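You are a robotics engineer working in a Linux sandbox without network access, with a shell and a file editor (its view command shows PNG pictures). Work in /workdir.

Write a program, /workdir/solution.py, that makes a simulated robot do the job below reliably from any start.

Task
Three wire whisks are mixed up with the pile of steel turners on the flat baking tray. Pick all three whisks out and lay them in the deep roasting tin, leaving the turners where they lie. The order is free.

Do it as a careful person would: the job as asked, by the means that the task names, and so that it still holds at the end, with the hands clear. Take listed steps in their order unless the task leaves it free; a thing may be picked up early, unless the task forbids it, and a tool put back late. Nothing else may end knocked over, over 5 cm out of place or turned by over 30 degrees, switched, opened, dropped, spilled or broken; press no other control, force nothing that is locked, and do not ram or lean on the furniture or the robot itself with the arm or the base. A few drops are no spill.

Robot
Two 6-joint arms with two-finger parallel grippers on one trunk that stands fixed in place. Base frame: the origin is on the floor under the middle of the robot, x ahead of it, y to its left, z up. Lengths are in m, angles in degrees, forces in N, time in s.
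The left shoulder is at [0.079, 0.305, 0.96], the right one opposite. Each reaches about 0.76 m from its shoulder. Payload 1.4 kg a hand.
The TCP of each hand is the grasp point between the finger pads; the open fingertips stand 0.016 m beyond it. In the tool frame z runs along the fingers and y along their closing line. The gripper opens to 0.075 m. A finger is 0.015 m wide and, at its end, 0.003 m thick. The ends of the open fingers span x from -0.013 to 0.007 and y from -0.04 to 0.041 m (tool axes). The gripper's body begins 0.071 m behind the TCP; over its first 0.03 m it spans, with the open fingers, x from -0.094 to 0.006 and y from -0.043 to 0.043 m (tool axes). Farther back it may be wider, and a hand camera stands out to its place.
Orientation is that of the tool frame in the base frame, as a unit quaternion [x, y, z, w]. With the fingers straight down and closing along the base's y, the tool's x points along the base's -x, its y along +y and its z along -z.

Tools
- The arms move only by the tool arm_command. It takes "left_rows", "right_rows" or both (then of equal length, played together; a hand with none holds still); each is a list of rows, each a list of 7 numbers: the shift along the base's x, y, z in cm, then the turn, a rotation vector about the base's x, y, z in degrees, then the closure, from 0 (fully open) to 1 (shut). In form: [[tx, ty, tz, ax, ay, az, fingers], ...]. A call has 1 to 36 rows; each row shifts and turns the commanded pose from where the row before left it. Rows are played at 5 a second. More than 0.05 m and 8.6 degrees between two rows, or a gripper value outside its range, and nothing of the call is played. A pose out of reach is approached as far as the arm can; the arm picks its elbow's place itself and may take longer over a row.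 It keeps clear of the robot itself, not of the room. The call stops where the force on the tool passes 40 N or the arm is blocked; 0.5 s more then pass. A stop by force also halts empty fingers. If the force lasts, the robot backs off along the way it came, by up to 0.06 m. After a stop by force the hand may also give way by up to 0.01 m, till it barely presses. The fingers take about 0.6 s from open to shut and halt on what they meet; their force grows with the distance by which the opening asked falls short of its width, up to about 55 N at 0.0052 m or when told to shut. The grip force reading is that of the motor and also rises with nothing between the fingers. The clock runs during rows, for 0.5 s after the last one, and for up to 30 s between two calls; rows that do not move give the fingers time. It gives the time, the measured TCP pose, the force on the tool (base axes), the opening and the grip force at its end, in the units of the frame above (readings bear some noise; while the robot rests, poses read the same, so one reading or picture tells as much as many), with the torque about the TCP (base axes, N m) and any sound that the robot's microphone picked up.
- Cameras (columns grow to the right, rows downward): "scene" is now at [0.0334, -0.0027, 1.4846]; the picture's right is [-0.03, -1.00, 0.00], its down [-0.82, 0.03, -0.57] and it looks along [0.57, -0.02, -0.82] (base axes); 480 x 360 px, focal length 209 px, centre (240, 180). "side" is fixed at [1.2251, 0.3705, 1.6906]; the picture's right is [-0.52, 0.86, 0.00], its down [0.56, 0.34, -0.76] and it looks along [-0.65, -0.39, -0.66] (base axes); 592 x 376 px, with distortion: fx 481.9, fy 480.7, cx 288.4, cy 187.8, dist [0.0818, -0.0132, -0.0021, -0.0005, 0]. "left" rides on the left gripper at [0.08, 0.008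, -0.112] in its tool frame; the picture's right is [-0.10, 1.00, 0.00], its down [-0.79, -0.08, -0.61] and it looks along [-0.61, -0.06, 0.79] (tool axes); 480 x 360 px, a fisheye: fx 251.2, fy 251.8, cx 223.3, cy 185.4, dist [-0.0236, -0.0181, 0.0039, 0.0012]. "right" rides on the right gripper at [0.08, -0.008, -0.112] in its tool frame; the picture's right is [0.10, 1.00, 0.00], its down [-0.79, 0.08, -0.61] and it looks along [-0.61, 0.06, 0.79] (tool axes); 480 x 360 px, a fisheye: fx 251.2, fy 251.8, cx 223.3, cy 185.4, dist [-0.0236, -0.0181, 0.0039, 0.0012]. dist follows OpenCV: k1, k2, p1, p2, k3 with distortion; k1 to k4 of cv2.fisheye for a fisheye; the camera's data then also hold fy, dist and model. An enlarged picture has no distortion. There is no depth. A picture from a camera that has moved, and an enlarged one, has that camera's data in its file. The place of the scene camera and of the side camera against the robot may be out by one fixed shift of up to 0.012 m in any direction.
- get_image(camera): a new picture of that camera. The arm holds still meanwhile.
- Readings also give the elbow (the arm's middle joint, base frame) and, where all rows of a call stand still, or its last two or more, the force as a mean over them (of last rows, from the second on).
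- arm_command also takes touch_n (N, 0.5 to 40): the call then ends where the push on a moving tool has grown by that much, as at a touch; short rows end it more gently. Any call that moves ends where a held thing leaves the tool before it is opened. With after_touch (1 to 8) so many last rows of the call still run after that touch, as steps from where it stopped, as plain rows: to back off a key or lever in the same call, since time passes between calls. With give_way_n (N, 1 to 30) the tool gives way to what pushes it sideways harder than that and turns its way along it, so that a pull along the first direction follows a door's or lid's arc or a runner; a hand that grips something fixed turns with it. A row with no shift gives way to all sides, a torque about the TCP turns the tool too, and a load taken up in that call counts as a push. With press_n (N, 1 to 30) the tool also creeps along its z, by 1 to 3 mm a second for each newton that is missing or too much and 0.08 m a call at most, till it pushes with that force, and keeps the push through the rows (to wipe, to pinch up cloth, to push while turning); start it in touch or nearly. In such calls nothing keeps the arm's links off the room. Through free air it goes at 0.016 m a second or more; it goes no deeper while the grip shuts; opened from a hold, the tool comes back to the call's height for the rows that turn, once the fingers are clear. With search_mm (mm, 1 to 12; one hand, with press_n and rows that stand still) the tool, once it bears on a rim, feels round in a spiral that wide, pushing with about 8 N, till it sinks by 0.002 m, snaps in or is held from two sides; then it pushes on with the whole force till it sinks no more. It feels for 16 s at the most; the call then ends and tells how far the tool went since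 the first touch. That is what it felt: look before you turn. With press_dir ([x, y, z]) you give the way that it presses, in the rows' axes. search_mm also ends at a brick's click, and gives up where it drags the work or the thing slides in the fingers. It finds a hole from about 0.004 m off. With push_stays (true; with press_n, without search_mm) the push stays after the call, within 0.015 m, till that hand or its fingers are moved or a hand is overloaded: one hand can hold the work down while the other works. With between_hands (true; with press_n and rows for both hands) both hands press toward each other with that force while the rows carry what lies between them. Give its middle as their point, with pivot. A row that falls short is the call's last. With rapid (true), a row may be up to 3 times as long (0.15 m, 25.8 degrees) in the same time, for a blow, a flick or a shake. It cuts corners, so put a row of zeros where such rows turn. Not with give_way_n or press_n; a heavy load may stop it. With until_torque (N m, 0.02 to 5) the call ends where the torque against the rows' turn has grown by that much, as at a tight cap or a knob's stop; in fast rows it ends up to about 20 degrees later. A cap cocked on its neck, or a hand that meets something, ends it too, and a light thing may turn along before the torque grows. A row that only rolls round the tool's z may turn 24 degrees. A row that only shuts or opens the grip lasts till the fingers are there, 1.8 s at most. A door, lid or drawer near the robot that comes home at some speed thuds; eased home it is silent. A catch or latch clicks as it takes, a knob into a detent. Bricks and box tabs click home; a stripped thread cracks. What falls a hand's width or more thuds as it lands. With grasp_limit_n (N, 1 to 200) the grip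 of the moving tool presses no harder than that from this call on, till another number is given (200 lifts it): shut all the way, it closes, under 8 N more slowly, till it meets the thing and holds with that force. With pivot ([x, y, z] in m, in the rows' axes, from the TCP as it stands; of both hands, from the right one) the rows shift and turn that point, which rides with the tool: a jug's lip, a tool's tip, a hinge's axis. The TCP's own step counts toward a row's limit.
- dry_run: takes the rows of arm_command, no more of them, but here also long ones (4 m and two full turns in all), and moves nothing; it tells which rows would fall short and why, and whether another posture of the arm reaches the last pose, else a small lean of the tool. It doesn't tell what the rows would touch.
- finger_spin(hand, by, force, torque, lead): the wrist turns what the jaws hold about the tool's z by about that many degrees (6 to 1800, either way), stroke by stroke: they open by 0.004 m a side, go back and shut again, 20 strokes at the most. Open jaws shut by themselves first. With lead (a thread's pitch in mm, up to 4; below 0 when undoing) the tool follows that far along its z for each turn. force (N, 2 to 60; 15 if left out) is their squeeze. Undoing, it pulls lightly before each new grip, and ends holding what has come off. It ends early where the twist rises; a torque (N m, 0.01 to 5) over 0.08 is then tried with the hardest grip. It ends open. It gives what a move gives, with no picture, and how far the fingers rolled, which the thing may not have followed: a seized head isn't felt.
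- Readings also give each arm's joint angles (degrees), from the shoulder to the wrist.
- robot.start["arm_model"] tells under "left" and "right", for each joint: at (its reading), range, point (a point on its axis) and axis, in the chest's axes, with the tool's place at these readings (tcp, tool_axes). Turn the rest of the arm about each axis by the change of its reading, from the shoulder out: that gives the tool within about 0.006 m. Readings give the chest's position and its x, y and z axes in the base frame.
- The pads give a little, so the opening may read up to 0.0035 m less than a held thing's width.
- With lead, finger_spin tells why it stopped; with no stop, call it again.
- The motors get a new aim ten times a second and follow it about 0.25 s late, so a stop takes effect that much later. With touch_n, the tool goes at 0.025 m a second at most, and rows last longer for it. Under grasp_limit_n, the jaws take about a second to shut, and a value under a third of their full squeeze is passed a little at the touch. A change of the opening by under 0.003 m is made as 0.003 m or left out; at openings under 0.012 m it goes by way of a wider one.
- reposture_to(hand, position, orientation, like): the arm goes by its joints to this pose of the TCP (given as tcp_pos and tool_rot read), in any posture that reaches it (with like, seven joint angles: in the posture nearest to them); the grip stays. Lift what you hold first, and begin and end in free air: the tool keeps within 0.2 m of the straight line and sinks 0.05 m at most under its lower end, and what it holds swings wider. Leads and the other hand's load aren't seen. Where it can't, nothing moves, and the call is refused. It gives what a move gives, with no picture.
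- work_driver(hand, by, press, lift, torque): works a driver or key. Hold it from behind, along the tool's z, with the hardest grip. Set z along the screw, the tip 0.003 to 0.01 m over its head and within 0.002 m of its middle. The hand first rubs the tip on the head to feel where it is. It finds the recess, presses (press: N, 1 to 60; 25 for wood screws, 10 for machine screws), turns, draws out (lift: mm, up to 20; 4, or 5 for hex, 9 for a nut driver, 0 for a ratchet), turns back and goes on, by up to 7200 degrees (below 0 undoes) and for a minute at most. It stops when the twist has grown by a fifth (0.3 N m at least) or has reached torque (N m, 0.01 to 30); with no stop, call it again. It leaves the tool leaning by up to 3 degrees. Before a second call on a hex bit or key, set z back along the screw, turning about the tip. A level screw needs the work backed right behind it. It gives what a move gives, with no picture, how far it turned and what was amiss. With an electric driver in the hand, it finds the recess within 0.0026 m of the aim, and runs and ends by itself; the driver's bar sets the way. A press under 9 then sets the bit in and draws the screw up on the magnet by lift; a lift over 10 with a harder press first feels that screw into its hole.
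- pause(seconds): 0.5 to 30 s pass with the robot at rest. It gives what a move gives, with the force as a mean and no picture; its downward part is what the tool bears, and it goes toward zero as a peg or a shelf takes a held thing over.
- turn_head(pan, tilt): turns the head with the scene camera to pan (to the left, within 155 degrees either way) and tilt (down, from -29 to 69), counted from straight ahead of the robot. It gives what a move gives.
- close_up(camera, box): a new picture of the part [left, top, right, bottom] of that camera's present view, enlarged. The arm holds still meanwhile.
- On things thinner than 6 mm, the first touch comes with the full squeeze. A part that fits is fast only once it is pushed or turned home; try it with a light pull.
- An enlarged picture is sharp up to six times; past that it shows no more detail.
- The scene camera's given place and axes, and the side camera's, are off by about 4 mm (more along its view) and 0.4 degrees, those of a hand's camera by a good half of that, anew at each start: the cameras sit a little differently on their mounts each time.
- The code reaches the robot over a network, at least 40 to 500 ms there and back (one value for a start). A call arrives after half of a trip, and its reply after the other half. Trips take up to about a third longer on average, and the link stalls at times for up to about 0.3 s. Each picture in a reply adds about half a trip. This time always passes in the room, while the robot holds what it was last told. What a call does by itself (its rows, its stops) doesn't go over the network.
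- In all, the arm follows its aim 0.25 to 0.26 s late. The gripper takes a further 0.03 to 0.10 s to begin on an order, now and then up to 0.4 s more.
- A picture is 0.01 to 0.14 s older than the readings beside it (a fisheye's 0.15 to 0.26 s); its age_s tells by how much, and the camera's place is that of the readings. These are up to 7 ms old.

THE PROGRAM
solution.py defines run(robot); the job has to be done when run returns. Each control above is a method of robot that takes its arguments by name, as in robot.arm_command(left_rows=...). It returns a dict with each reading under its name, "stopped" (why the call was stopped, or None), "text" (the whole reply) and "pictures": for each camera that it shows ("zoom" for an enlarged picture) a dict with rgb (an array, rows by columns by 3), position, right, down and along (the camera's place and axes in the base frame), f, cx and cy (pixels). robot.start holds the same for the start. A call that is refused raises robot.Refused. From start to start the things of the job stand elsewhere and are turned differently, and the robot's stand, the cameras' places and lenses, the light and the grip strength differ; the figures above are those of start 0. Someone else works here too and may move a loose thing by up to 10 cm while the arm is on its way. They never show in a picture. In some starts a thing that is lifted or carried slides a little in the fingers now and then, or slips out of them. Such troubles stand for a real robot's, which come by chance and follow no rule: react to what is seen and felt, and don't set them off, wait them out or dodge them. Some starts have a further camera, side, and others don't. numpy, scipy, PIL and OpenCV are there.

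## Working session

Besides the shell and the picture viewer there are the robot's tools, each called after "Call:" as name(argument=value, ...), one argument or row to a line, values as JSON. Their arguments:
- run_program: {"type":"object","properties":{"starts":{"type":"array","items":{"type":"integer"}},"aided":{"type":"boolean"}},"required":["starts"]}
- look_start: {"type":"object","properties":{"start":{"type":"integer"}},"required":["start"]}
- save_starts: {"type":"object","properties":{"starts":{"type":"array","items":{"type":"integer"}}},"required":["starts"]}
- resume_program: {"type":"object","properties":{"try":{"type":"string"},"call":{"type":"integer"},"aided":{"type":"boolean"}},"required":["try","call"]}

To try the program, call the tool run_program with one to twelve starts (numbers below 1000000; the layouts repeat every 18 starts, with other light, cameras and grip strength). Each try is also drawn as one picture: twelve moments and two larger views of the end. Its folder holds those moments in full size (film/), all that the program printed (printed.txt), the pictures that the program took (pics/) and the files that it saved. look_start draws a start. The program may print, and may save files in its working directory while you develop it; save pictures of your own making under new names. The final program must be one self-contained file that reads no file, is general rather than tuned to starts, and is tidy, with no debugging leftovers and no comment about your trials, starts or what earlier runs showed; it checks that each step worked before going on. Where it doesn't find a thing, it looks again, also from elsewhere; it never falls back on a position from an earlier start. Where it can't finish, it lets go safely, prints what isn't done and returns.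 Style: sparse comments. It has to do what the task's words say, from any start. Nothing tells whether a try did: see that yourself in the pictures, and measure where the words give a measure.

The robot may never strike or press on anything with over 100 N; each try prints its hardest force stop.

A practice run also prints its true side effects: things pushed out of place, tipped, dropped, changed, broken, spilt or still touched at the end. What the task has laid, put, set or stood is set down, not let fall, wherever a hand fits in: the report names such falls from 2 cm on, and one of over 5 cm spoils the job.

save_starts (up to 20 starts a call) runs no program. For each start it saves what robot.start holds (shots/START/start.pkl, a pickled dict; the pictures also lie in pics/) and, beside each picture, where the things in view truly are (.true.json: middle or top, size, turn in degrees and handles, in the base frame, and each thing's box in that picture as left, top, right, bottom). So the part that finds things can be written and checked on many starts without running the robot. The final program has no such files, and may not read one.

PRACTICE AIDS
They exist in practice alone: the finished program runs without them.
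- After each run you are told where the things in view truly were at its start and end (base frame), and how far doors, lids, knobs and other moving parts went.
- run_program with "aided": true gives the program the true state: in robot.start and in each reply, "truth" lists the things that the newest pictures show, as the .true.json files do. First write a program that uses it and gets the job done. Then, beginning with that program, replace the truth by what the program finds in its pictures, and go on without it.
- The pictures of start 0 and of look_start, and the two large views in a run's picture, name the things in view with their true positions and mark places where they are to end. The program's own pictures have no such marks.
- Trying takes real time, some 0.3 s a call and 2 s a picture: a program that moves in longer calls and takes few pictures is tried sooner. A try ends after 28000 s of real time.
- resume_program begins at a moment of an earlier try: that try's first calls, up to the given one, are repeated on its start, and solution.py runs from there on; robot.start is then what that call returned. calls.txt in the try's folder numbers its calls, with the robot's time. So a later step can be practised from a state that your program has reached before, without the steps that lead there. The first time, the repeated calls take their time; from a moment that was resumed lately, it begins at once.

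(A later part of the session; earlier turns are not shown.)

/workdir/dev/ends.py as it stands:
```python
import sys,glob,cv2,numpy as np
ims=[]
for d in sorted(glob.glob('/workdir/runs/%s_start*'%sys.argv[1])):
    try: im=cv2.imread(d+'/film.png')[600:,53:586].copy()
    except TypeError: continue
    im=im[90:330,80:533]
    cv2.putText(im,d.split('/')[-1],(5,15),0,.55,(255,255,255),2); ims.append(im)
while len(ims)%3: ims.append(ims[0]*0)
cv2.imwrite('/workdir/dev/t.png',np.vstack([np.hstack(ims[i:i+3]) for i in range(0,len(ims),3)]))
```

Call:
run_program(
  starts=[118,119,120,121,122,123,124,125,126,127,128,129],
)

```text
start 118: the program ran to its end; ended at 228 s after 127 calls; force stops 0; side effects: none; picture: runs/027_start118/film.png
truly, at the start (base frame, m): whisk middle [0.59, 0.457, 0.895], turned -87.0 degrees; sheet top [0.545, 0.02, 0.864], turned 82.0 degrees; whisk middle [0.499, 0.449, 0.9], turned -90.0 degrees; whisk middle [0.394, 0.458, 0.896], turned -86.0 degrees; turner middle [0.505, 0.368, 0.87], turned 0.0 degrees; turner middle [0.505, 0.458, 0.87], turned -180.0 degrees; baking tray middle [0.515, 0.459, 0.87], turned 0.0 degrees; roasting tin middle [0.545, 0.02, 0.885], turned 82.0 degrees; turner middle [0.505, 0.548, 0.87], turned 0.0 degrees
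truly, at the end (base frame, m): whisk middle [0.509, 0.082, 0.892], turned -94.0 degrees; sheet top [0.545, 0.02, 0.864], turned 82.0 degrees; whisk middle [0.631, 0.064, 0.888], turned 80.0 degrees; whisk middle [0.45, 0.085, 0.892], turned 83.0 degrees
Done: all three whisks lie in the tin.

start 119: the program ran to its end; ended at 245 s after 145 calls; force stops 0; side effects: none; picture: runs/027_start119/film.png
truly, at the start (base frame, m): whisk middle [0.601, 0.119, 0.895], turned -87.0 degrees; sheet top [0.554, -0.29, 0.864], turned -86.0 degrees; whisk middle [0.509, 0.112, 0.9], turned -91.0 degrees; whisk middle [0.403, 0.12, 0.896], turned -86.0 degrees; turner middle [0.515, 0.12, 0.87], turned -180.0 degrees; turner middle [0.515, 0.21, 0.87], turned 0.0 degrees; roasting tin middle [0.554, -0.29, 0.885], turned -86.0 degrees; baking tray middle [0.525, 0.121, 0.87], turned 0.0 degrees; turner middle [0.515, 0.03, 0.87], turned 0.0 degrees
truly, at the end (base frame, m): whisk middle [0.643, -0.268, 0.878], turned 87.0 degrees; sheet top [0.554, -0.29, 0.864], turned -86.0 degrees; whisk middle [0.558, -0.268, 0.878], turned 93.0 degrees; whisk middle [0.462, -0.281, 0.888], turned 91.0 degrees
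Done: all three whisks lie in the tin.

start 120: the program ran to its end; ended at 260 s after 167 calls; force stops 0; side effects: none; picture: runs/027_start120/film.png
truly, at the start (base frame, m): whisk middle [0.59, 0.08, 0.895], turned -87.0 degrees; sheet top [0.571, -0.304, 0.864], turned -16.0 degrees; whisk middle [0.499, 0.072, 0.9], turned -90.0 degrees; whisk middle [0.394, 0.081, 0.896], turned -86.0 degrees; roasting tin middle [0.571, -0.304, 0.885], turned -16.0 degrees; turner middle [0.505, 0.171, 0.87], turned 0.0 degrees; turner middle [0.505, 0.081, 0.87], turned -180.0 degrees; baking tray middle [0.515, 0.082, 0.87], turned 0.0 degrees; turner middle [0.505, -0.009, 0.87], turned 0.0 degrees
truly, at the end (base frame, m): whisk middle [0.57, -0.214, 0.882], turned -23.0 degrees; sheet top [0.571, -0.304, 0.864], turned -16.0 degrees; whisk middle [0.557, -0.391, 0.882], turned -21.0 degrees; whisk middle [0.579, -0.295, 0.882], turned -19.0 degrees
Done: all three whisks lie in the tin.

start 121: the program ran to its end; ended at 243 s after 149 calls; force stops 0; side effects: none; picture: runs/027_start121/film.png
truly, at the start (base frame, m): whisk middle [0.59, 0.091, 0.895], turned -87.0 degrees; sheet top [0.553, -0.237, 0.864], turned -179.0 degrees; whisk middle [0.5, 0.083, 0.9], turned -90.0 degrees; whisk middle [0.394, 0.092, 0.896], turned -86.0 degrees; roasting tin middle [0.553, -0.237, 0.885], turned -179.0 degrees; turner middle [0.505, 0.182, 0.87], turned 0.0 degrees; turner middle [0.505, 0.092, 0.87], turned -180.0 degrees; baking tray middle [0.515, 0.093, 0.87], turned 0.0 degrees; turner middle [0.505, 0.002, 0.87], turned 0.0 degrees
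truly, at the end (base frame, m): whisk middle [0.524, -0.151, 0.888], turned -6.0 degrees; sheet top [0.553, -0.237, 0.864], turned -179.0 degrees; whisk middle [0.575, -0.254, 0.882], turned -10.0 degrees; whisk middle [0.577, -0.333, 0.882], turned -7.0 degrees
Done: all three whisks lie in the tin.

start 122: the program ran to its end; ended at 234 s after 157 calls; force stops 0; side effects: none; picture: runs/027_start122/film.png
truly, at the start (base frame, m): whisk middle [0.591, 0.307, 0.895], turned -87.0 degrees; sheet top [0.545, -0.151, 0.864], turned -101.0 degrees; whisk middle [0.499, 0.299, 0.9], turned -90.0 degrees; whisk middle [0.394, 0.308, 0.896], turned -85.0 degrees; roasting tin middle [0.545, -0.151, 0.885], turned -101.0 degrees; turner middle [0.505, 0.308, 0.87], turned -180.0 degrees; baking tray middle [0.515, 0.309, 0.87], turned 0.0 degrees; turner middle [0.505, 0.398, 0.87], turned 0.0 degrees; turner middle [0.505, 0.218, 0.87], turned 0.0 degrees
truly, at the end (base frame, m): whisk middle [0.616, -0.153, 0.878], turned 83.0 degrees; sheet top [0.545, -0.151, 0.864], turned -101.0 degrees; whisk middle [0.53, -0.2, 0.882], turned 76.0 degrees; whisk middle [0.482, -0.102, 0.892], turned -99.0 degrees
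Done: all three whisks lie in the tin.

start 123: the program ran to its end; ended at 266 s after 174 calls; force stops 0; side effects: none; picture: runs/027_start123/film.png
truly, at the start (base frame, m): whisk middle [0.641, 0.17, 0.895], turned -87.0 degrees; sheet top [0.557, -0.267, 0.864], turned -74.0 degrees; whisk middle [0.548, 0.163, 0.9], turned -90.0 degrees; whisk middle [0.444, 0.171, 0.896], turned -85.0 degrees; roasting tin middle [0.557, -0.267, 0.885], turned -74.0 degrees; turner middle [0.555, 0.171, 0.87], turned -180.0 degrees; turner middle [0.555, 0.261, 0.87], turned 0.0 degrees; baking tray middle [0.565, 0.172, 0.87], turned 0.0 degrees; turner middle [0.555, 0.081, 0.87], turned 0.0 degrees
truly, at the end (base frame, m): whisk middle [0.65, -0.278, 0.882], turned -76.0 degrees; sheet top [0.557, -0.267, 0.864], turned -74.0 degrees; whisk middle [0.55, -0.242, 0.882], turned -79.0 degrees; whisk middle [0.489, -0.316, 0.882], turned -74.0 degrees
Done: all three whisks lie in the tin.

start 124: the program ran to its end; ended at 216 s after 149 calls; force stops 0; side effects: none; picture: runs/027_start124/film.png
truly, at the start (base frame, m): whisk middle [0.591, 0.107, 0.895], turned -87.0 degrees; sheet top [0.559, -0.219, 0.864], turned 1.0 degrees; whisk middle [0.499, 0.099, 0.9], turned -90.0 degrees; whisk middle [0.394, 0.108, 0.896], turned -86.0 degrees; roasting tin middle [0.559, -0.219, 0.885], turned 1.0 degrees; turner middle [0.505, 0.198, 0.87], turned 0.0 degrees; turner middle [0.505, 0.108, 0.87], turned -180.0 degrees; baking tray middle [0.515, 0.109, 0.87], turned 0.0 degrees; turner middle [0.505, 0.018, 0.87], turned 0.0 degrees
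truly, at the end (base frame, m): whisk middle [0.535, -0.135, 0.888], turned -4.0 degrees; sheet top [0.559, -0.219, 0.864], turned 1.0 degrees; whisk middle [0.602, -0.24, 0.882], turned -6.0 degrees; whisk middle [0.549, -0.309, 0.882], turned -4.0 degrees
Done: all three whisks lie in the tin.

start 125: the program ran to its end; ended at 249 s after 151 calls; force stops 0; side effects: none; picture: runs/027_start125/film.png
truly, at the start (base frame, m): whisk middle [0.591, 0.158, 0.895], turned -87.0 degrees; sheet top [0.5, -0.233, 0.864], turned 2.0 degrees; whisk middle [0.499, 0.15, 0.9], turned -90.0 degrees; whisk middle [0.394, 0.159, 0.896], turned -85.0 degrees; roasting tin middle [0.5, -0.233, 0.885], turned 2.0 degrees; turner middle [0.505, 0.249, 0.87], turned 0.0 degrees; turner middle [0.505, 0.159, 0.87], turned -180.0 degrees; baking tray middle [0.515, 0.16, 0.87], turned 0.0 degrees; turner middle [0.505, 0.069, 0.87], turned 0.0 degrees
truly, at the end (base frame, m): whisk middle [0.478, -0.317, 0.878], turned 4.0 degrees; sheet top [0.5, -0.233, 0.864], turned 2.0 degrees; whisk middle [0.509, -0.233, 0.882], turned -3.0 degrees; whisk middle [0.474, -0.127, 0.888], turned 6.0 degrees
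Done: all three whisks lie in the tin.

start 126: the program ran to its end; ended at 306 s after 160 calls; force stops 0; side effects: none; picture: runs/027_start126/film.png
truly, at the start (base frame, m): whisk middle [0.591, 0.277, 0.895], turned -87.0 degrees; sheet top [0.632, -0.172, 0.864], turned -148.0 degrees; whisk middle [0.499, 0.269, 0.9], turned -90.0 degrees; whisk middle [0.394, 0.278, 0.896], turned -86.0 degrees; turner middle [0.505, 0.278, 0.87], turned -180.0 degrees; turner middle [0.505, 0.368, 0.87], turned 0.0 degrees; baking tray middle [0.515, 0.279, 0.87], turned 0.0 degrees; turner middle [0.505, 0.188, 0.87], turned 0.0 degrees; roasting tin middle [0.632, -0.172, 0.885], turned -148.0 degrees
truly, at the end (base frame, m): whisk middle [0.669, -0.27, 0.882], turned 22.0 degrees; sheet top [0.632, -0.172, 0.864], turned -148.0 degrees; whisk middle [0.588, -0.099, 0.882], turned 26.0 degrees; whisk middle [0.625, -0.172, 0.882], turned 28.0 degrees
Done: all three whisks lie in the tin.

start 127: the program ran to its end; ended at 238 s after 162 calls; force stops 0; side effects: none; picture: runs/027_start127/film.png
truly, at the start (base frame, m): whisk middle [0.641, 0.101, 0.895], turned -87.0 degrees; sheet top [0.542, -0.331, 0.864], turned -45.0 degrees; whisk middle [0.549, 0.093, 0.9], turned -90.0 degrees; whisk middle [0.444, 0.102, 0.896], turned -86.0 degrees; roasting tin middle [0.542, -0.331, 0.885], turned -45.0 degrees; turner middle [0.555, 0.192, 0.87], turned 0.0 degrees; turner middle [0.555, 0.102, 0.87], turned -180.0 degrees; baking tray middle [0.565, 0.103, 0.87], turned 0.0 degrees; turner middle [0.555, 0.012, 0.87], turned 0.0 degrees
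truly, at the end (base frame, m): whisk middle [0.592, -0.231, 0.878], turned -44.0 degrees; sheet top [0.542, -0.331, 0.864], turned -45.0 degrees; whisk middle [0.567, -0.357, 0.882], turned -53.0 degrees; whisk middle [0.445, -0.381, 0.888], turned 135.0 degrees
Done: all three whisks lie in the tin.

start 128: the program ran to its end; ended at 262 s after 149 calls; force stops 0; side effects: none; picture: runs/027_start128/film.png
truly, at the start (base frame, m): whisk middle [0.564, 0.268, 0.895], turned -86.0 degrees; sheet top [0.595, -0.157, 0.864], turned -94.0 degrees; whisk middle [0.475, 0.262, 0.9], turned -90.0 degrees; whisk middle [0.369, 0.27, 0.896], turned -86.0 degrees; turner middle [0.481, 0.27, 0.87], turned -180.0 degrees; baking tray middle [0.491, 0.271, 0.87], turned 0.0 degrees; turner middle [0.481, 0.36, 0.87], turned 0.0 degrees; turner middle [0.481, 0.18, 0.87], turned 0.0 degrees; roasting tin middle [0.595, -0.157, 0.885], turned -94.0 degrees
truly, at the end (base frame, m): whisk middle [0.616, -0.187, 0.878], turned 88.0 degrees; sheet top [0.595, -0.157, 0.864], turned -94.0 degrees; whisk middle [0.7, -0.179, 0.878], turned 84.0 degrees; whisk middle [0.535, -0.119, 0.892], turned -90.0 degrees
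Done: all three whisks lie in the tin.

start 129: the simulator could not run this start; take another
```

Call:
run_program(
  starts=[130,131,133,134,135,147,148,151,153,165],
)

```text
start 130: the program ran to its end; ended at 298 s after 160 calls; force stops 0; side effects: none; picture: runs/028_start130/film.png
truly, at the start (base frame, m): whisk middle [0.591, 0.225, 0.895], turned -87.0 degrees; sheet top [0.691, -0.137, 0.864], turned -7.0 degrees; whisk middle [0.499, 0.218, 0.9], turned -90.0 degrees; whisk middle [0.393, 0.226, 0.896], turned -85.0 degrees; turner middle [0.505, 0.226, 0.87], turned -180.0 degrees; turner middle [0.505, 0.316, 0.87], turned 0.0 degrees; baking tray middle [0.515, 0.227, 0.87], turned 0.0 degrees; roasting tin middle [0.691, -0.137, 0.885], turned -7.0 degrees; turner middle [0.505, 0.136, 0.87], turned 0.0 degrees
truly, at the end (base frame, m): whisk middle [0.682, -0.038, 0.882], turned -10.0 degrees; sheet top [0.691, -0.137, 0.864], turned -7.0 degrees; whisk middle [0.671, -0.12, 0.882], turned -13.0 degrees; whisk middle [0.662, -0.233, 0.888], turned -22.0 degrees
Done: all three whisks lie in the tin.

start 131: the program ran to its end; ended at 257 s after 167 calls; force stops 0; side effects: none; picture: runs/028_start131/film.png
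truly, at the start (base frame, m): whisk middle [0.591, 0.305, 0.895], turned -87.0 degrees; sheet top [0.553, -0.125, 0.864], turned 166.0 degrees; whisk middle [0.499, 0.297, 0.9], turned -90.0 degrees; whisk middle [0.394, 0.306, 0.896], turned -86.0 degrees; turner middle [0.505, 0.306, 0.87], turned -180.0 degrees; baking tray middle [0.515, 0.307, 0.87], turned 0.0 degrees; turner middle [0.505, 0.396, 0.87], turned 0.0 degrees; turner middle [0.505, 0.216, 0.87], turned 0.0 degrees; roasting tin middle [0.553, -0.125, 0.885], turned 166.0 degrees
truly, at the end (base frame, m): whisk middle [0.538, -0.031, 0.882], turned -19.0 degrees; sheet top [0.553, -0.125, 0.864], turned 166.0 degrees; whisk middle [0.521, -0.209, 0.882], turned -18.0 degrees; whisk middle [0.574, -0.129, 0.882], turned -18.0 degrees
Done: all three whisks lie in the tin.

start 133: the program ran to its end; ended at 268 s after 162 calls; force stops 0; side effects: none; picture: runs/028_start133/film.png
truly, at the start (base frame, m): whisk middle [0.591, 0.485, 0.895], turned -87.0 degrees; sheet top [0.676, 0.116, 0.864], turned 13.0 degrees; whisk middle [0.498, 0.474, 0.9], turned -90.0 degrees; whisk middle [0.393, 0.486, 0.896], turned -85.0 degrees; turner middle [0.505, 0.486, 0.87], turned -180.0 degrees; turner middle [0.505, 0.576, 0.87], turned 0.0 degrees; baking tray middle [0.515, 0.487, 0.87], turned 0.0 degrees; turner middle [0.505, 0.396, 0.87], turned 0.0 degrees
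truly, at the end (base frame, m): whisk middle [0.656, 0.006, 0.882], turned 6.0 degrees; sheet top [0.676, 0.116, 0.864], turned 13.0 degrees; whisk middle [0.639, 0.11, 0.882], turned 8.0 degrees; whisk middle [0.627, 0.188, 0.888], turned 2.0 degrees
Done: all three whisks lie in the tin.

start 134: the program ran to its end; ended at 285 s after 165 calls; force stops 0; side effects: none; picture: runs/028_start134/film.png
truly, at the start (base frame, m): whisk middle [0.591, 0.264, 0.895], turned -87.0 degrees; sheet top [0.532, -0.218, 0.864], turned -57.0 degrees; whisk middle [0.499, 0.257, 0.9], turned -90.0 degrees; whisk middle [0.394, 0.265, 0.896], turned -86.0 degrees; turner middle [0.505, 0.265, 0.87], turned -180.0 degrees; roasting tin middle [0.532, -0.218, 0.885], turned -57.0 degrees; turner middle [0.505, 0.355, 0.87], turned 0.0 degrees; baking tray middle [0.515, 0.266, 0.87], turned 0.0 degrees; turner middle [0.505, 0.175, 0.87], turned 0.0 degrees
truly, at the end (base frame, m): whisk middle [0.614, -0.154, 0.882], turned -57.0 degrees; sheet top [0.532, -0.218, 0.864], turned -57.0 degrees; whisk middle [0.552, -0.221, 0.882], turned -61.0 degrees; whisk middle [0.498, -0.3, 0.882], turned -60.0 degrees
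Done: all three whisks lie in the tin.

start 135: the program ran to its end; ended at 249 s after 170 calls; force stops 0; side effects: none; picture: runs/028_start135/film.png
truly, at the start (base frame, m): whisk middle [0.641, 0.293, 0.895], turned -87.0 degrees; sheet top [0.689, -0.145, 0.864], turned -34.0 degrees; whisk middle [0.55, 0.286, 0.9], turned -90.0 degrees; whisk middle [0.444, 0.294, 0.896], turned -85.0 degrees; turner middle [0.555, 0.294, 0.87], turned -180.0 degrees; baking tray middle [0.565, 0.295, 0.87], turned 0.0 degrees; turner middle [0.555, 0.384, 0.87], turned 0.0 degrees; turner middle [0.555, 0.204, 0.87], turned 0.0 degrees; roasting tin middle [0.689, -0.145, 0.885], turned -34.0 degrees
truly, at the end (base frame, m): whisk middle [0.713, -0.041, 0.882], turned -33.0 degrees; sheet top [0.689, -0.145, 0.864], turned -34.0 degrees; whisk middle [0.698, -0.121, 0.882], turned -36.0 degrees; whisk middle [0.62, -0.179, 0.882], turned -31.0 degrees
Done: all three whisks lie in the tin.

start 147: the program ran to its end; ended at 233 s after 144 calls; force stops 0; side effects: none; picture: runs/028_start147/film.png
truly, at the start (base frame, m): whisk middle [0.64, 0.098, 0.895], turned -87.0 degrees; sheet top [0.539, -0.267, 0.864], turned -168.0 degrees; whisk middle [0.55, 0.09, 0.9], turned -90.0 degrees; whisk middle [0.444, 0.099, 0.896], turned -86.0 degrees; roasting tin middle [0.539, -0.267, 0.885], turned -168.0 degrees; turner middle [0.555, 0.189, 0.87], turned 0.0 degrees; turner middle [0.555, 0.099, 0.87], turned -180.0 degrees; baking tray middle [0.565, 0.1, 0.87], turned 0.0 degrees; turner middle [0.555, 0.009, 0.87], turned 0.0 degrees
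truly, at the end (base frame, m): whisk middle [0.574, -0.279, 0.882], turned 3.0 degrees; sheet top [0.539, -0.267, 0.864], turned -168.0 degrees; whisk middle [0.491, -0.189, 0.888], turned 6.0 degrees; whisk middle [0.588, -0.365, 0.882], turned 0.0 degrees
Done: all three whisks lie in the tin.

start 148: the program ran to its end; ended at 284 s after 182 calls; force stops 0; side effects: none; picture: runs/028_start148/film.png
truly, at the start (base frame, m): whisk middle [0.591, 0.225, 0.895], turned -87.0 degrees; sheet top [0.691, -0.137, 0.864], turned -7.0 degrees; whisk middle [0.499, 0.218, 0.9], turned -90.0 degrees; whisk middle [0.393, 0.226, 0.896], turned -85.0 degrees; turner middle [0.505, 0.226, 0.87], turned -180.0 degrees; turner middle [0.505, 0.316, 0.87], turned 0.0 degrees; baking tray middle [0.515, 0.227, 0.87], turned 0.0 degrees; roasting tin middle [0.691, -0.137, 0.885], turned -7.0 degrees; turner middle [0.505, 0.136, 0.87], turned 0.0 degrees
truly, at the end (base frame, m): whisk middle [0.675, -0.055, 0.882], turned -15.0 degrees; sheet top [0.691, -0.137, 0.864], turned -7.0 degrees; whisk middle [0.659, -0.242, 0.882], turned -15.0 degrees; whisk middle [0.684, -0.138, 0.882], turned -12.0 degrees
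Setback: stopped in row 7 (left hand): the held thing left the tool; the commanded pose is now the measured one.
Done: all three whisks lie in the tin.

start 151: the program ran to its end; ended at 289 s after 185 calls; force stops 0; side effects: none; picture: runs/028_start151/film.png
truly, at the start (base frame, m): whisk middle [0.591, 0.485, 0.895], turned -87.0 degrees; sheet top [0.676, 0.116, 0.864], turned 13.0 degrees; whisk middle [0.498, 0.475, 0.9], turned -90.0 degrees; whisk middle [0.393, 0.486, 0.896], turned -85.0 degrees; turner middle [0.505, 0.486, 0.87], turned -180.0 degrees; turner middle [0.505, 0.576, 0.87], turned 0.0 degrees; baking tray middle [0.515, 0.487, 0.87], turned 0.0 degrees; turner middle [0.505, 0.396, 0.87], turned 0.0 degrees
truly, at the end (base frame, m): whisk middle [0.672, 0.02, 0.882], turned 7.0 degrees; sheet top [0.676, 0.116, 0.864], turned 13.0 degrees; whisk middle [0.642, 0.114, 0.882], turned 7.0 degrees; whisk middle [0.629, 0.168, 0.888], turned 15.0 degrees
Setback: there is no way to bring the whisk to the tin.
Done: all three whisks lie in the tin.

start 153: the program ran to its end; ended at 307 s after 169 calls; force stops 0; side effects: none; picture: runs/028_start153/film.png
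truly, at the start (base frame, m): whisk middle [0.641, 0.293, 0.895], turned -87.0 degrees; sheet top [0.689, -0.145, 0.864], turned -34.0 degrees; whisk middle [0.55, 0.285, 0.9], turned -90.0 degrees; whisk middle [0.444, 0.294, 0.896], turned -85.0 degrees; turner middle [0.555, 0.294, 0.87], turned -180.0 degrees; baking tray middle [0.565, 0.295, 0.87], turned 0.0 degrees; turner middle [0.555, 0.384, 0.87], turned 0.0 degrees; turner middle [0.555, 0.204, 0.87], turned 0.0 degrees; roasting tin middle [0.689, -0.145, 0.885], turned -34.0 degrees
truly, at the end (base frame, m): whisk middle [0.671, -0.251, 0.882], turned -34.0 degrees; sheet top [0.689, -0.145, 0.864], turned -34.0 degrees; whisk middle [0.722, -0.035, 0.882], turned -36.0 degrees; whisk middle [0.634, -0.168, 0.878], turned -23.0 degrees
Done: all three whisks lie in the tin.

start 165: the program ran to its end; ended at 216 s after 150 calls; force stops 0; side effects: none; picture: runs/028_start165/film.png
truly, at the start (base frame, m): whisk middle [0.64, 0.098, 0.895], turned -87.0 degrees; sheet top [0.539, -0.267, 0.864], turned -168.0 degrees; whisk middle [0.55, 0.09, 0.9], turned -90.0 degrees; whisk middle [0.444, 0.099, 0.896], turned -86.0 degrees; roasting tin middle [0.539, -0.267, 0.885], turned -168.0 degrees; turner middle [0.555, 0.189, 0.87], turned 0.0 degrees; turner middle [0.555, 0.099, 0.87], turned -180.0 degrees; baking tray middle [0.565, 0.1, 0.87], turned 0.0 degrees; turner middle [0.555, 0.009, 0.87], turned 0.0 degrees
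truly, at the end (base frame, m): whisk middle [0.513, -0.276, 0.878], turned 12.0 degrees; sheet top [0.539, -0.267, 0.864], turned -168.0 degrees; whisk middle [0.492, -0.187, 0.888], turned 14.0 degrees; whisk middle [0.563, -0.37, 0.882], turned 1.0 degrees
Done: all three whisks lie in the tin.
```

```bash
cd /workdir && python dev/ends.py 027 && cp dev/t.png dev/ends_027.png && python dev/ends.py 028 && cp dev/t.png dev/ends_028.png; python - <<'EOF'
import numpy as np
D={118:((0.545,0.02,82),[(0.509,0.082,-94),(0.631,0.064,80),(0.45,0.085,83)]),
119:((0.554,-0.29,-86),[(0.643,-0.268,87),(0.558,-0.268,93),(0.462,-0.281,91)]),
120:((0.571,-0.304,-16),[(0.57,-0.214,-23),(0.557,-0.391,-21),(0.579,-0.295,-19)]),
121:((0.553,-0.237,-179),[(0.524,-0.151,-6),(0.575,-0.254,-10),(0.577,-0.333,-7)]),
122:((0.545,-0.151,-101),[(0.616,-0.153,83),(0.53,-0.2,76),(0.482,-0.102,-99)]),
123:((0.557,-0.267,-74),[(0.65,-0.278,-76),(0.55,-0.242,-79),(0.489,-0.316,-74)]),
124:((0.559,-0.219,1),[(0.535,-0.135,-4),(0.602,-0.24,-6),(0.549,-0.309,-4)]),
125:((0.5,-0.233,2),[(0.478,-0.317,4),(0.509,-0.233,-3),(0.474,-0.127,6)]),
126:((0.632,-0.172,-148),[(0.669,-0.27,22),(0.588,-0.099,26),(0.625,-0.172,28)]),
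127:((0.542,-0.331,-45),[(0.592,-0.231,-44),(0.567,-0.357,-53),(0.445,-0.381,135)]),
128:((0.595,-0.157,-94),[(0.616,-0.187,88),(0.7,-0.179,84),(0.535,-0.119,-90)]),
130:((0.691,-0.137,-7),[(0.682,-0.038,-10),(0.671,-0.12,-13),(0.662,-0.233,-22)]),
131:((0.553,-0.125,166),[(0.538,-0.031,-19),(0.521,-0.209,-18),(0.574,-0.129,-18)]),
133:((0.676,0.116,13),[(0.656,0.006,6),(0.639,0.11,8),(0.627,0.188,2)]),
134:((0.532,-0.218,-57),[(0.614,-0.154,-57),(0.552,-0.221,-61),(0.498,-0.3,-60)]),
135:((0.689,-0.145,-34),[(0.713,-0.041,-33),(0.698,-0.121,-36),(0.62,-0.179,-31)]),
147:((0.539,-0.267,-168),[(0.574,-0.279,3),(0.491,-0.189,6),(0.588,-0.365,0)]),
148:((0.691,-0.137,-7),[(0.675,-0.055,-15),(0.659,-0.242,-15),(0.684,-0.138,-12)]),
151:((0.676,0.116,13),[(0.672,0.02,7),(0.642,0.114,7),(0.629,0.168,15)]),
153:((0.689,-0.145,-34),[(0.671,-0.251,-34),(0.722,-0.035,-36),(0.634,-0.168,-23)]),
165:((0.539,-0.267,-168),[(0.513,-0.276,12),(0.492,-0.187,14),(0.563,-0.37,1)])}
for k,(t,W) in D.items():
    a=np.radians(t[2]);R=np.array([[np.cos(a),-np.sin(a)],[np.sin(a),np.cos(a)]]);o=[]
    for x,y,w in W:
        d=np.array([np.cos(np.radians(w)),np.sin(np.radians(w))])
        o.append(round(1000*min((np.array([.22,.16])-abs((np.array([x,y])+s*d-t[:2])@R)).min() for s in(-.147,.147))))
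    print(k,o,end='; ')
EOF
echo; md5sum solution.py runs/027_start118/solution.py runs/028_start165/solution.py; grep -v close_up runs/028_start151/calls.txt | tr '\n' ';' | cut -c1-2600
```

```text
118 [17, 18, 22]; 119 [52, 51, 58]; 120 [48, 60, 68]; 121 [47, 54, 43]; 122 [62, 22, 37]; 123 [37, 48, 45]; 124 [51, 31, 57]; 125 [48, 65, 43]; 126 [32, 59, 67]; 127 [38, 38, 40]; 128 [45, 49, 40]; 130 [52, 52, 23]; 131 [36, 60, 52]; 133 [30, 36, 44]; 134 [56, 60, 23]; 135 [35, 67, 35]; 147 [43, 43, 23]; 148 [49, 31, 67]; 151 [48, 40, 39]; 153 [29, 39, 43]; 165 [46, 44, 26]; 
d6285ca664b39749be524d4e4df823e3  solution.py
d6285ca664b39749be524d4e4df823e3  runs/027_start118/solution.py
d6285ca664b39749be524d4e4df823e3  runs/028_start165/solution.py
1 1.6 s arm_command;2 6.1 s arm_command;3 7.4 s turn_head;4 7.5 s get_image;15 22.1 s arm_command;16 22.2 s get_image;18 25.4 s arm_command;19 25.5 s get_image;21 27.6 s arm_command;22 28.5 s arm_command;23 30.2 s arm_command;24 32.4 s arm_command;25 34.7 s arm_command;26 42.6 s arm_command;27 42.8 s get_image;29 51.1 s arm_command;30 51.3 s get_image;32 54.3 s arm_command;33 54.5 s get_image;35 57.8 s arm_command;36 58.6 s arm_command;37 59.5 s arm_command;38 61.2 s arm_command;39 62.6 s arm_command;40 64.5 s arm_command;41 71.4 s arm_command;42 72.3 s reposture_to;43 73.2 s arm_command;44 76.3 s arm_command;45 76.5 s get_image;50 80.2 s arm_command;51 81.6 s arm_command;52 83.1 s arm_command;53 85.0 s arm_command;54 92.7 s arm_command;55 93.6 s reposture_to;56 94.7 s turn_head;57 94.9 s get_image;68 110.3 s arm_command;69 110.4 s get_image;71 113.6 s arm_command;72 113.8 s get_image;74 115.9 s arm_command;75 117.4 s arm_command;76 119.6 s arm_command;77 121.6 s arm_command;78 129.5 s arm_command;79 129.6 s get_image;81 137.9 s arm_command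;82 138.1 s get_image;84 141.2 s arm_command;85 141.3 s get_image;87 144.6 s arm_command;88 145.5 s arm_command;89 147.6 s arm_command;90 149.0 s arm_command;91 150.9 s arm_command;92 157.4 s arm_command;93 158.3 s reposture_to;94 159.2 s arm_command;95 161.4 s arm_command;96 161.6 s get_image;101 165.4 s arm_command;102 166.8 s arm_command;103 168.3 s arm_command;104 170.2 s arm_command;105 178.1 s arm_command;106 179.2 s arm_command;107 180.1 s reposture_to;108 181.2 s turn_head;109 181.4 s get_image;120 194.2 s arm_command;121 194.4 s get_image;123 198.1 s arm_command;124 198.2 s get_image;126 200.4 s arm_command;127 201.3 s arm_command;128 202.9 s arm_command;129 205.0 s arm_command;130 207.6 s arm_command;131 215.8 s arm_command;132 219.0 s arm_command;133 221.1 s arm_command;134 222.6 s arm_command;135 224.1 s arm_command;136 225.9 s arm_command;137 233.7 s arm_command;138 234.5 s reposture_to;139 235.7 s turn_head;140 235.9 s get_image;151 250.3 s arm_command;152 250.5 s get_image;154 254.2 s arm_command;155 254.3 s get_image;157 256.6 s arm_command;158 257.4 s arm_command;159 259.1 s arm_command;160 261.4 s arm_command;161 264.1 s arm_command;162 268.8 s arm_command;163 269.0 s get_image;168 272.5 s arm_command;169 273.9 s arm_command;170 275.4 s arm_command;171 277.3 s arm_command;172 283.8 s arm_command;173 284.7 s reposture_to;174 285.8 s turn_head;175 286.0 s get_image;
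```

View /workdir/dev/ends_027.png

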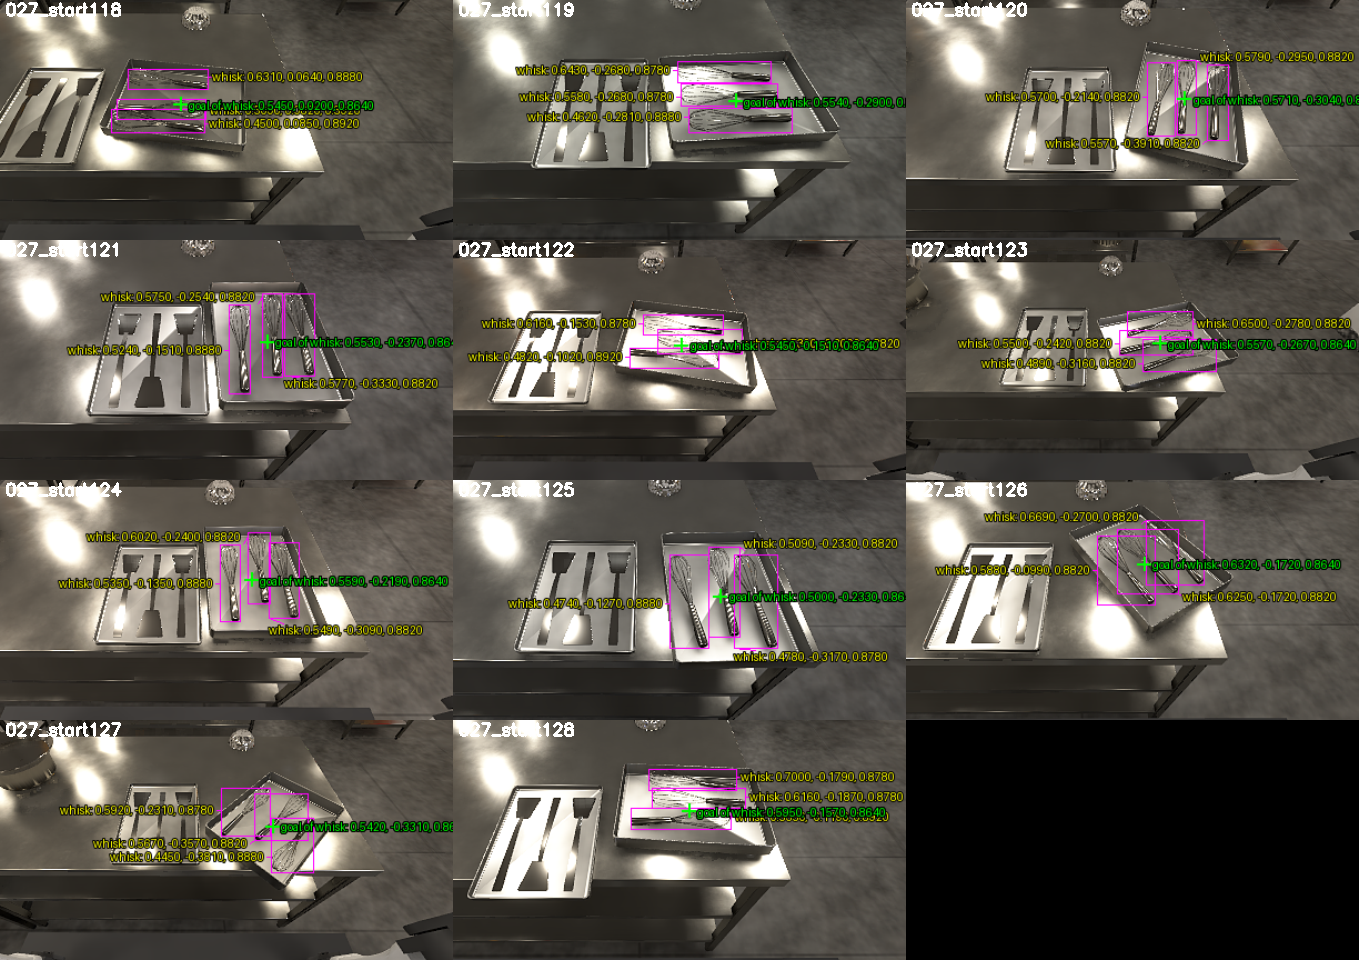

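View /workdir/dev/ends_028.png

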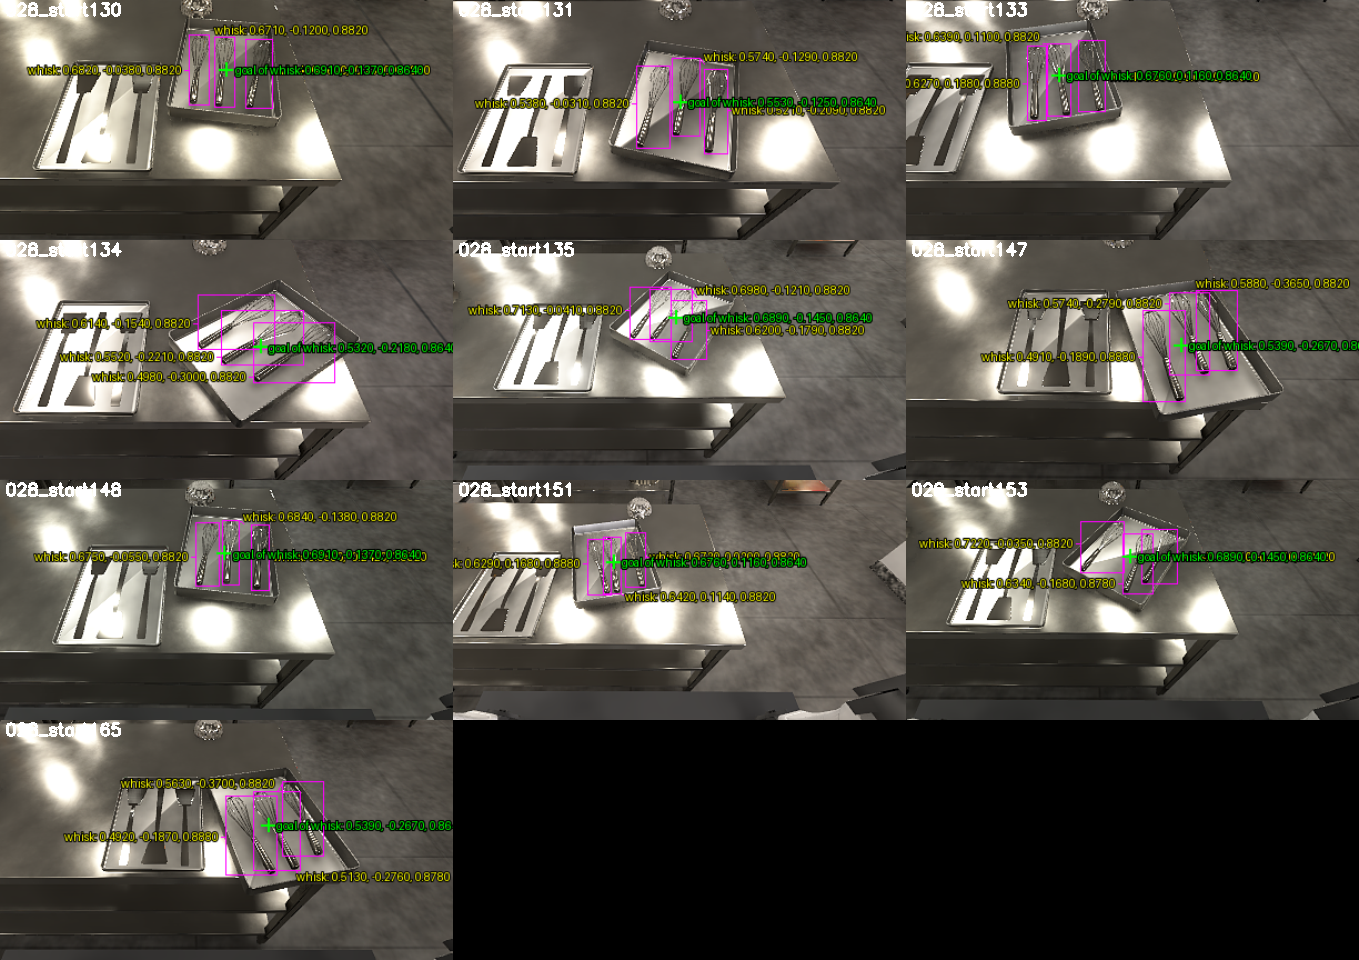

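View /workdir/runs/028_start151/film.png

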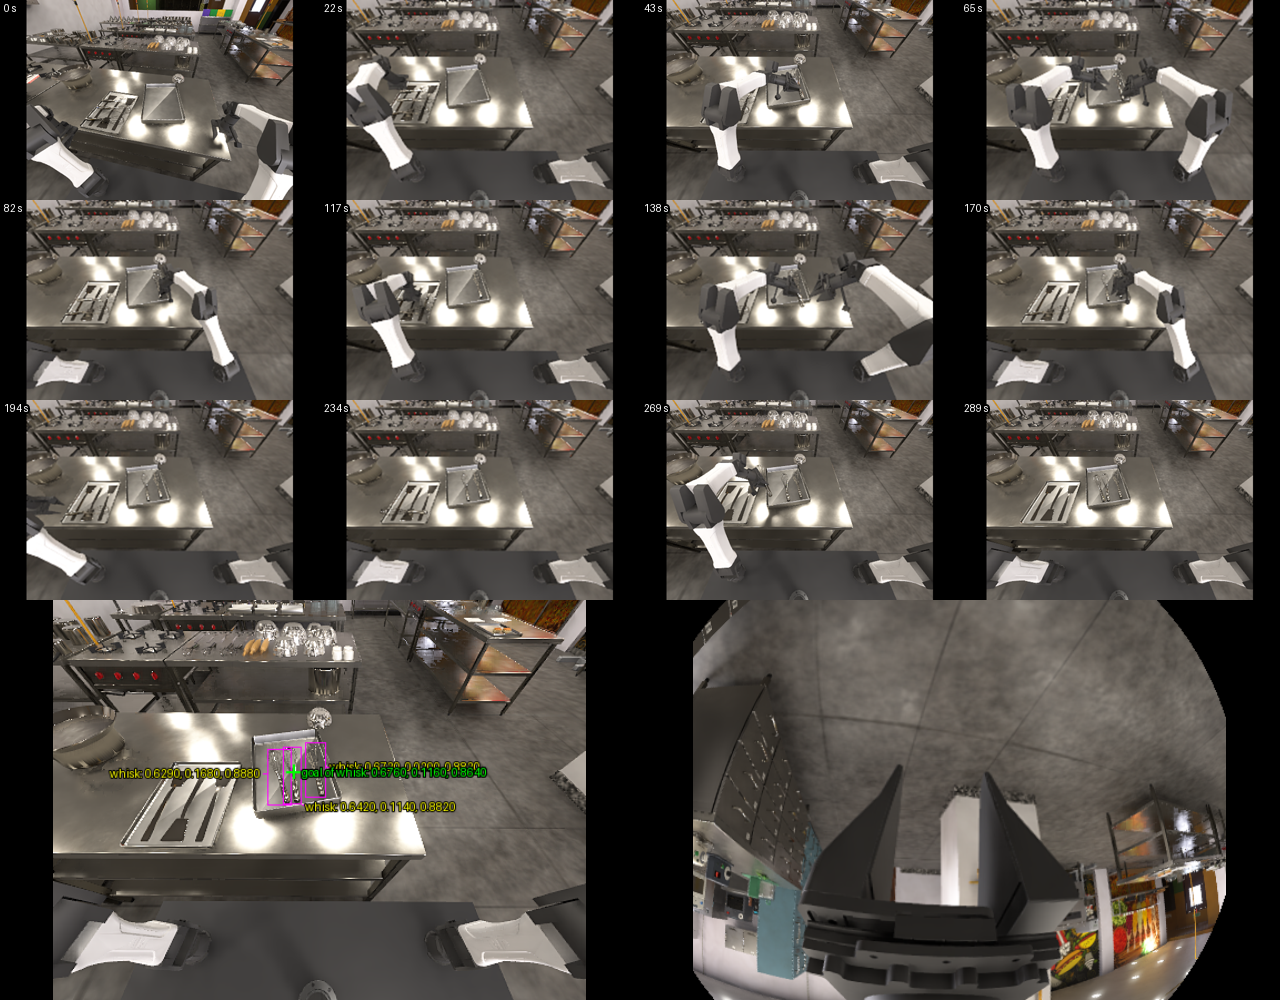

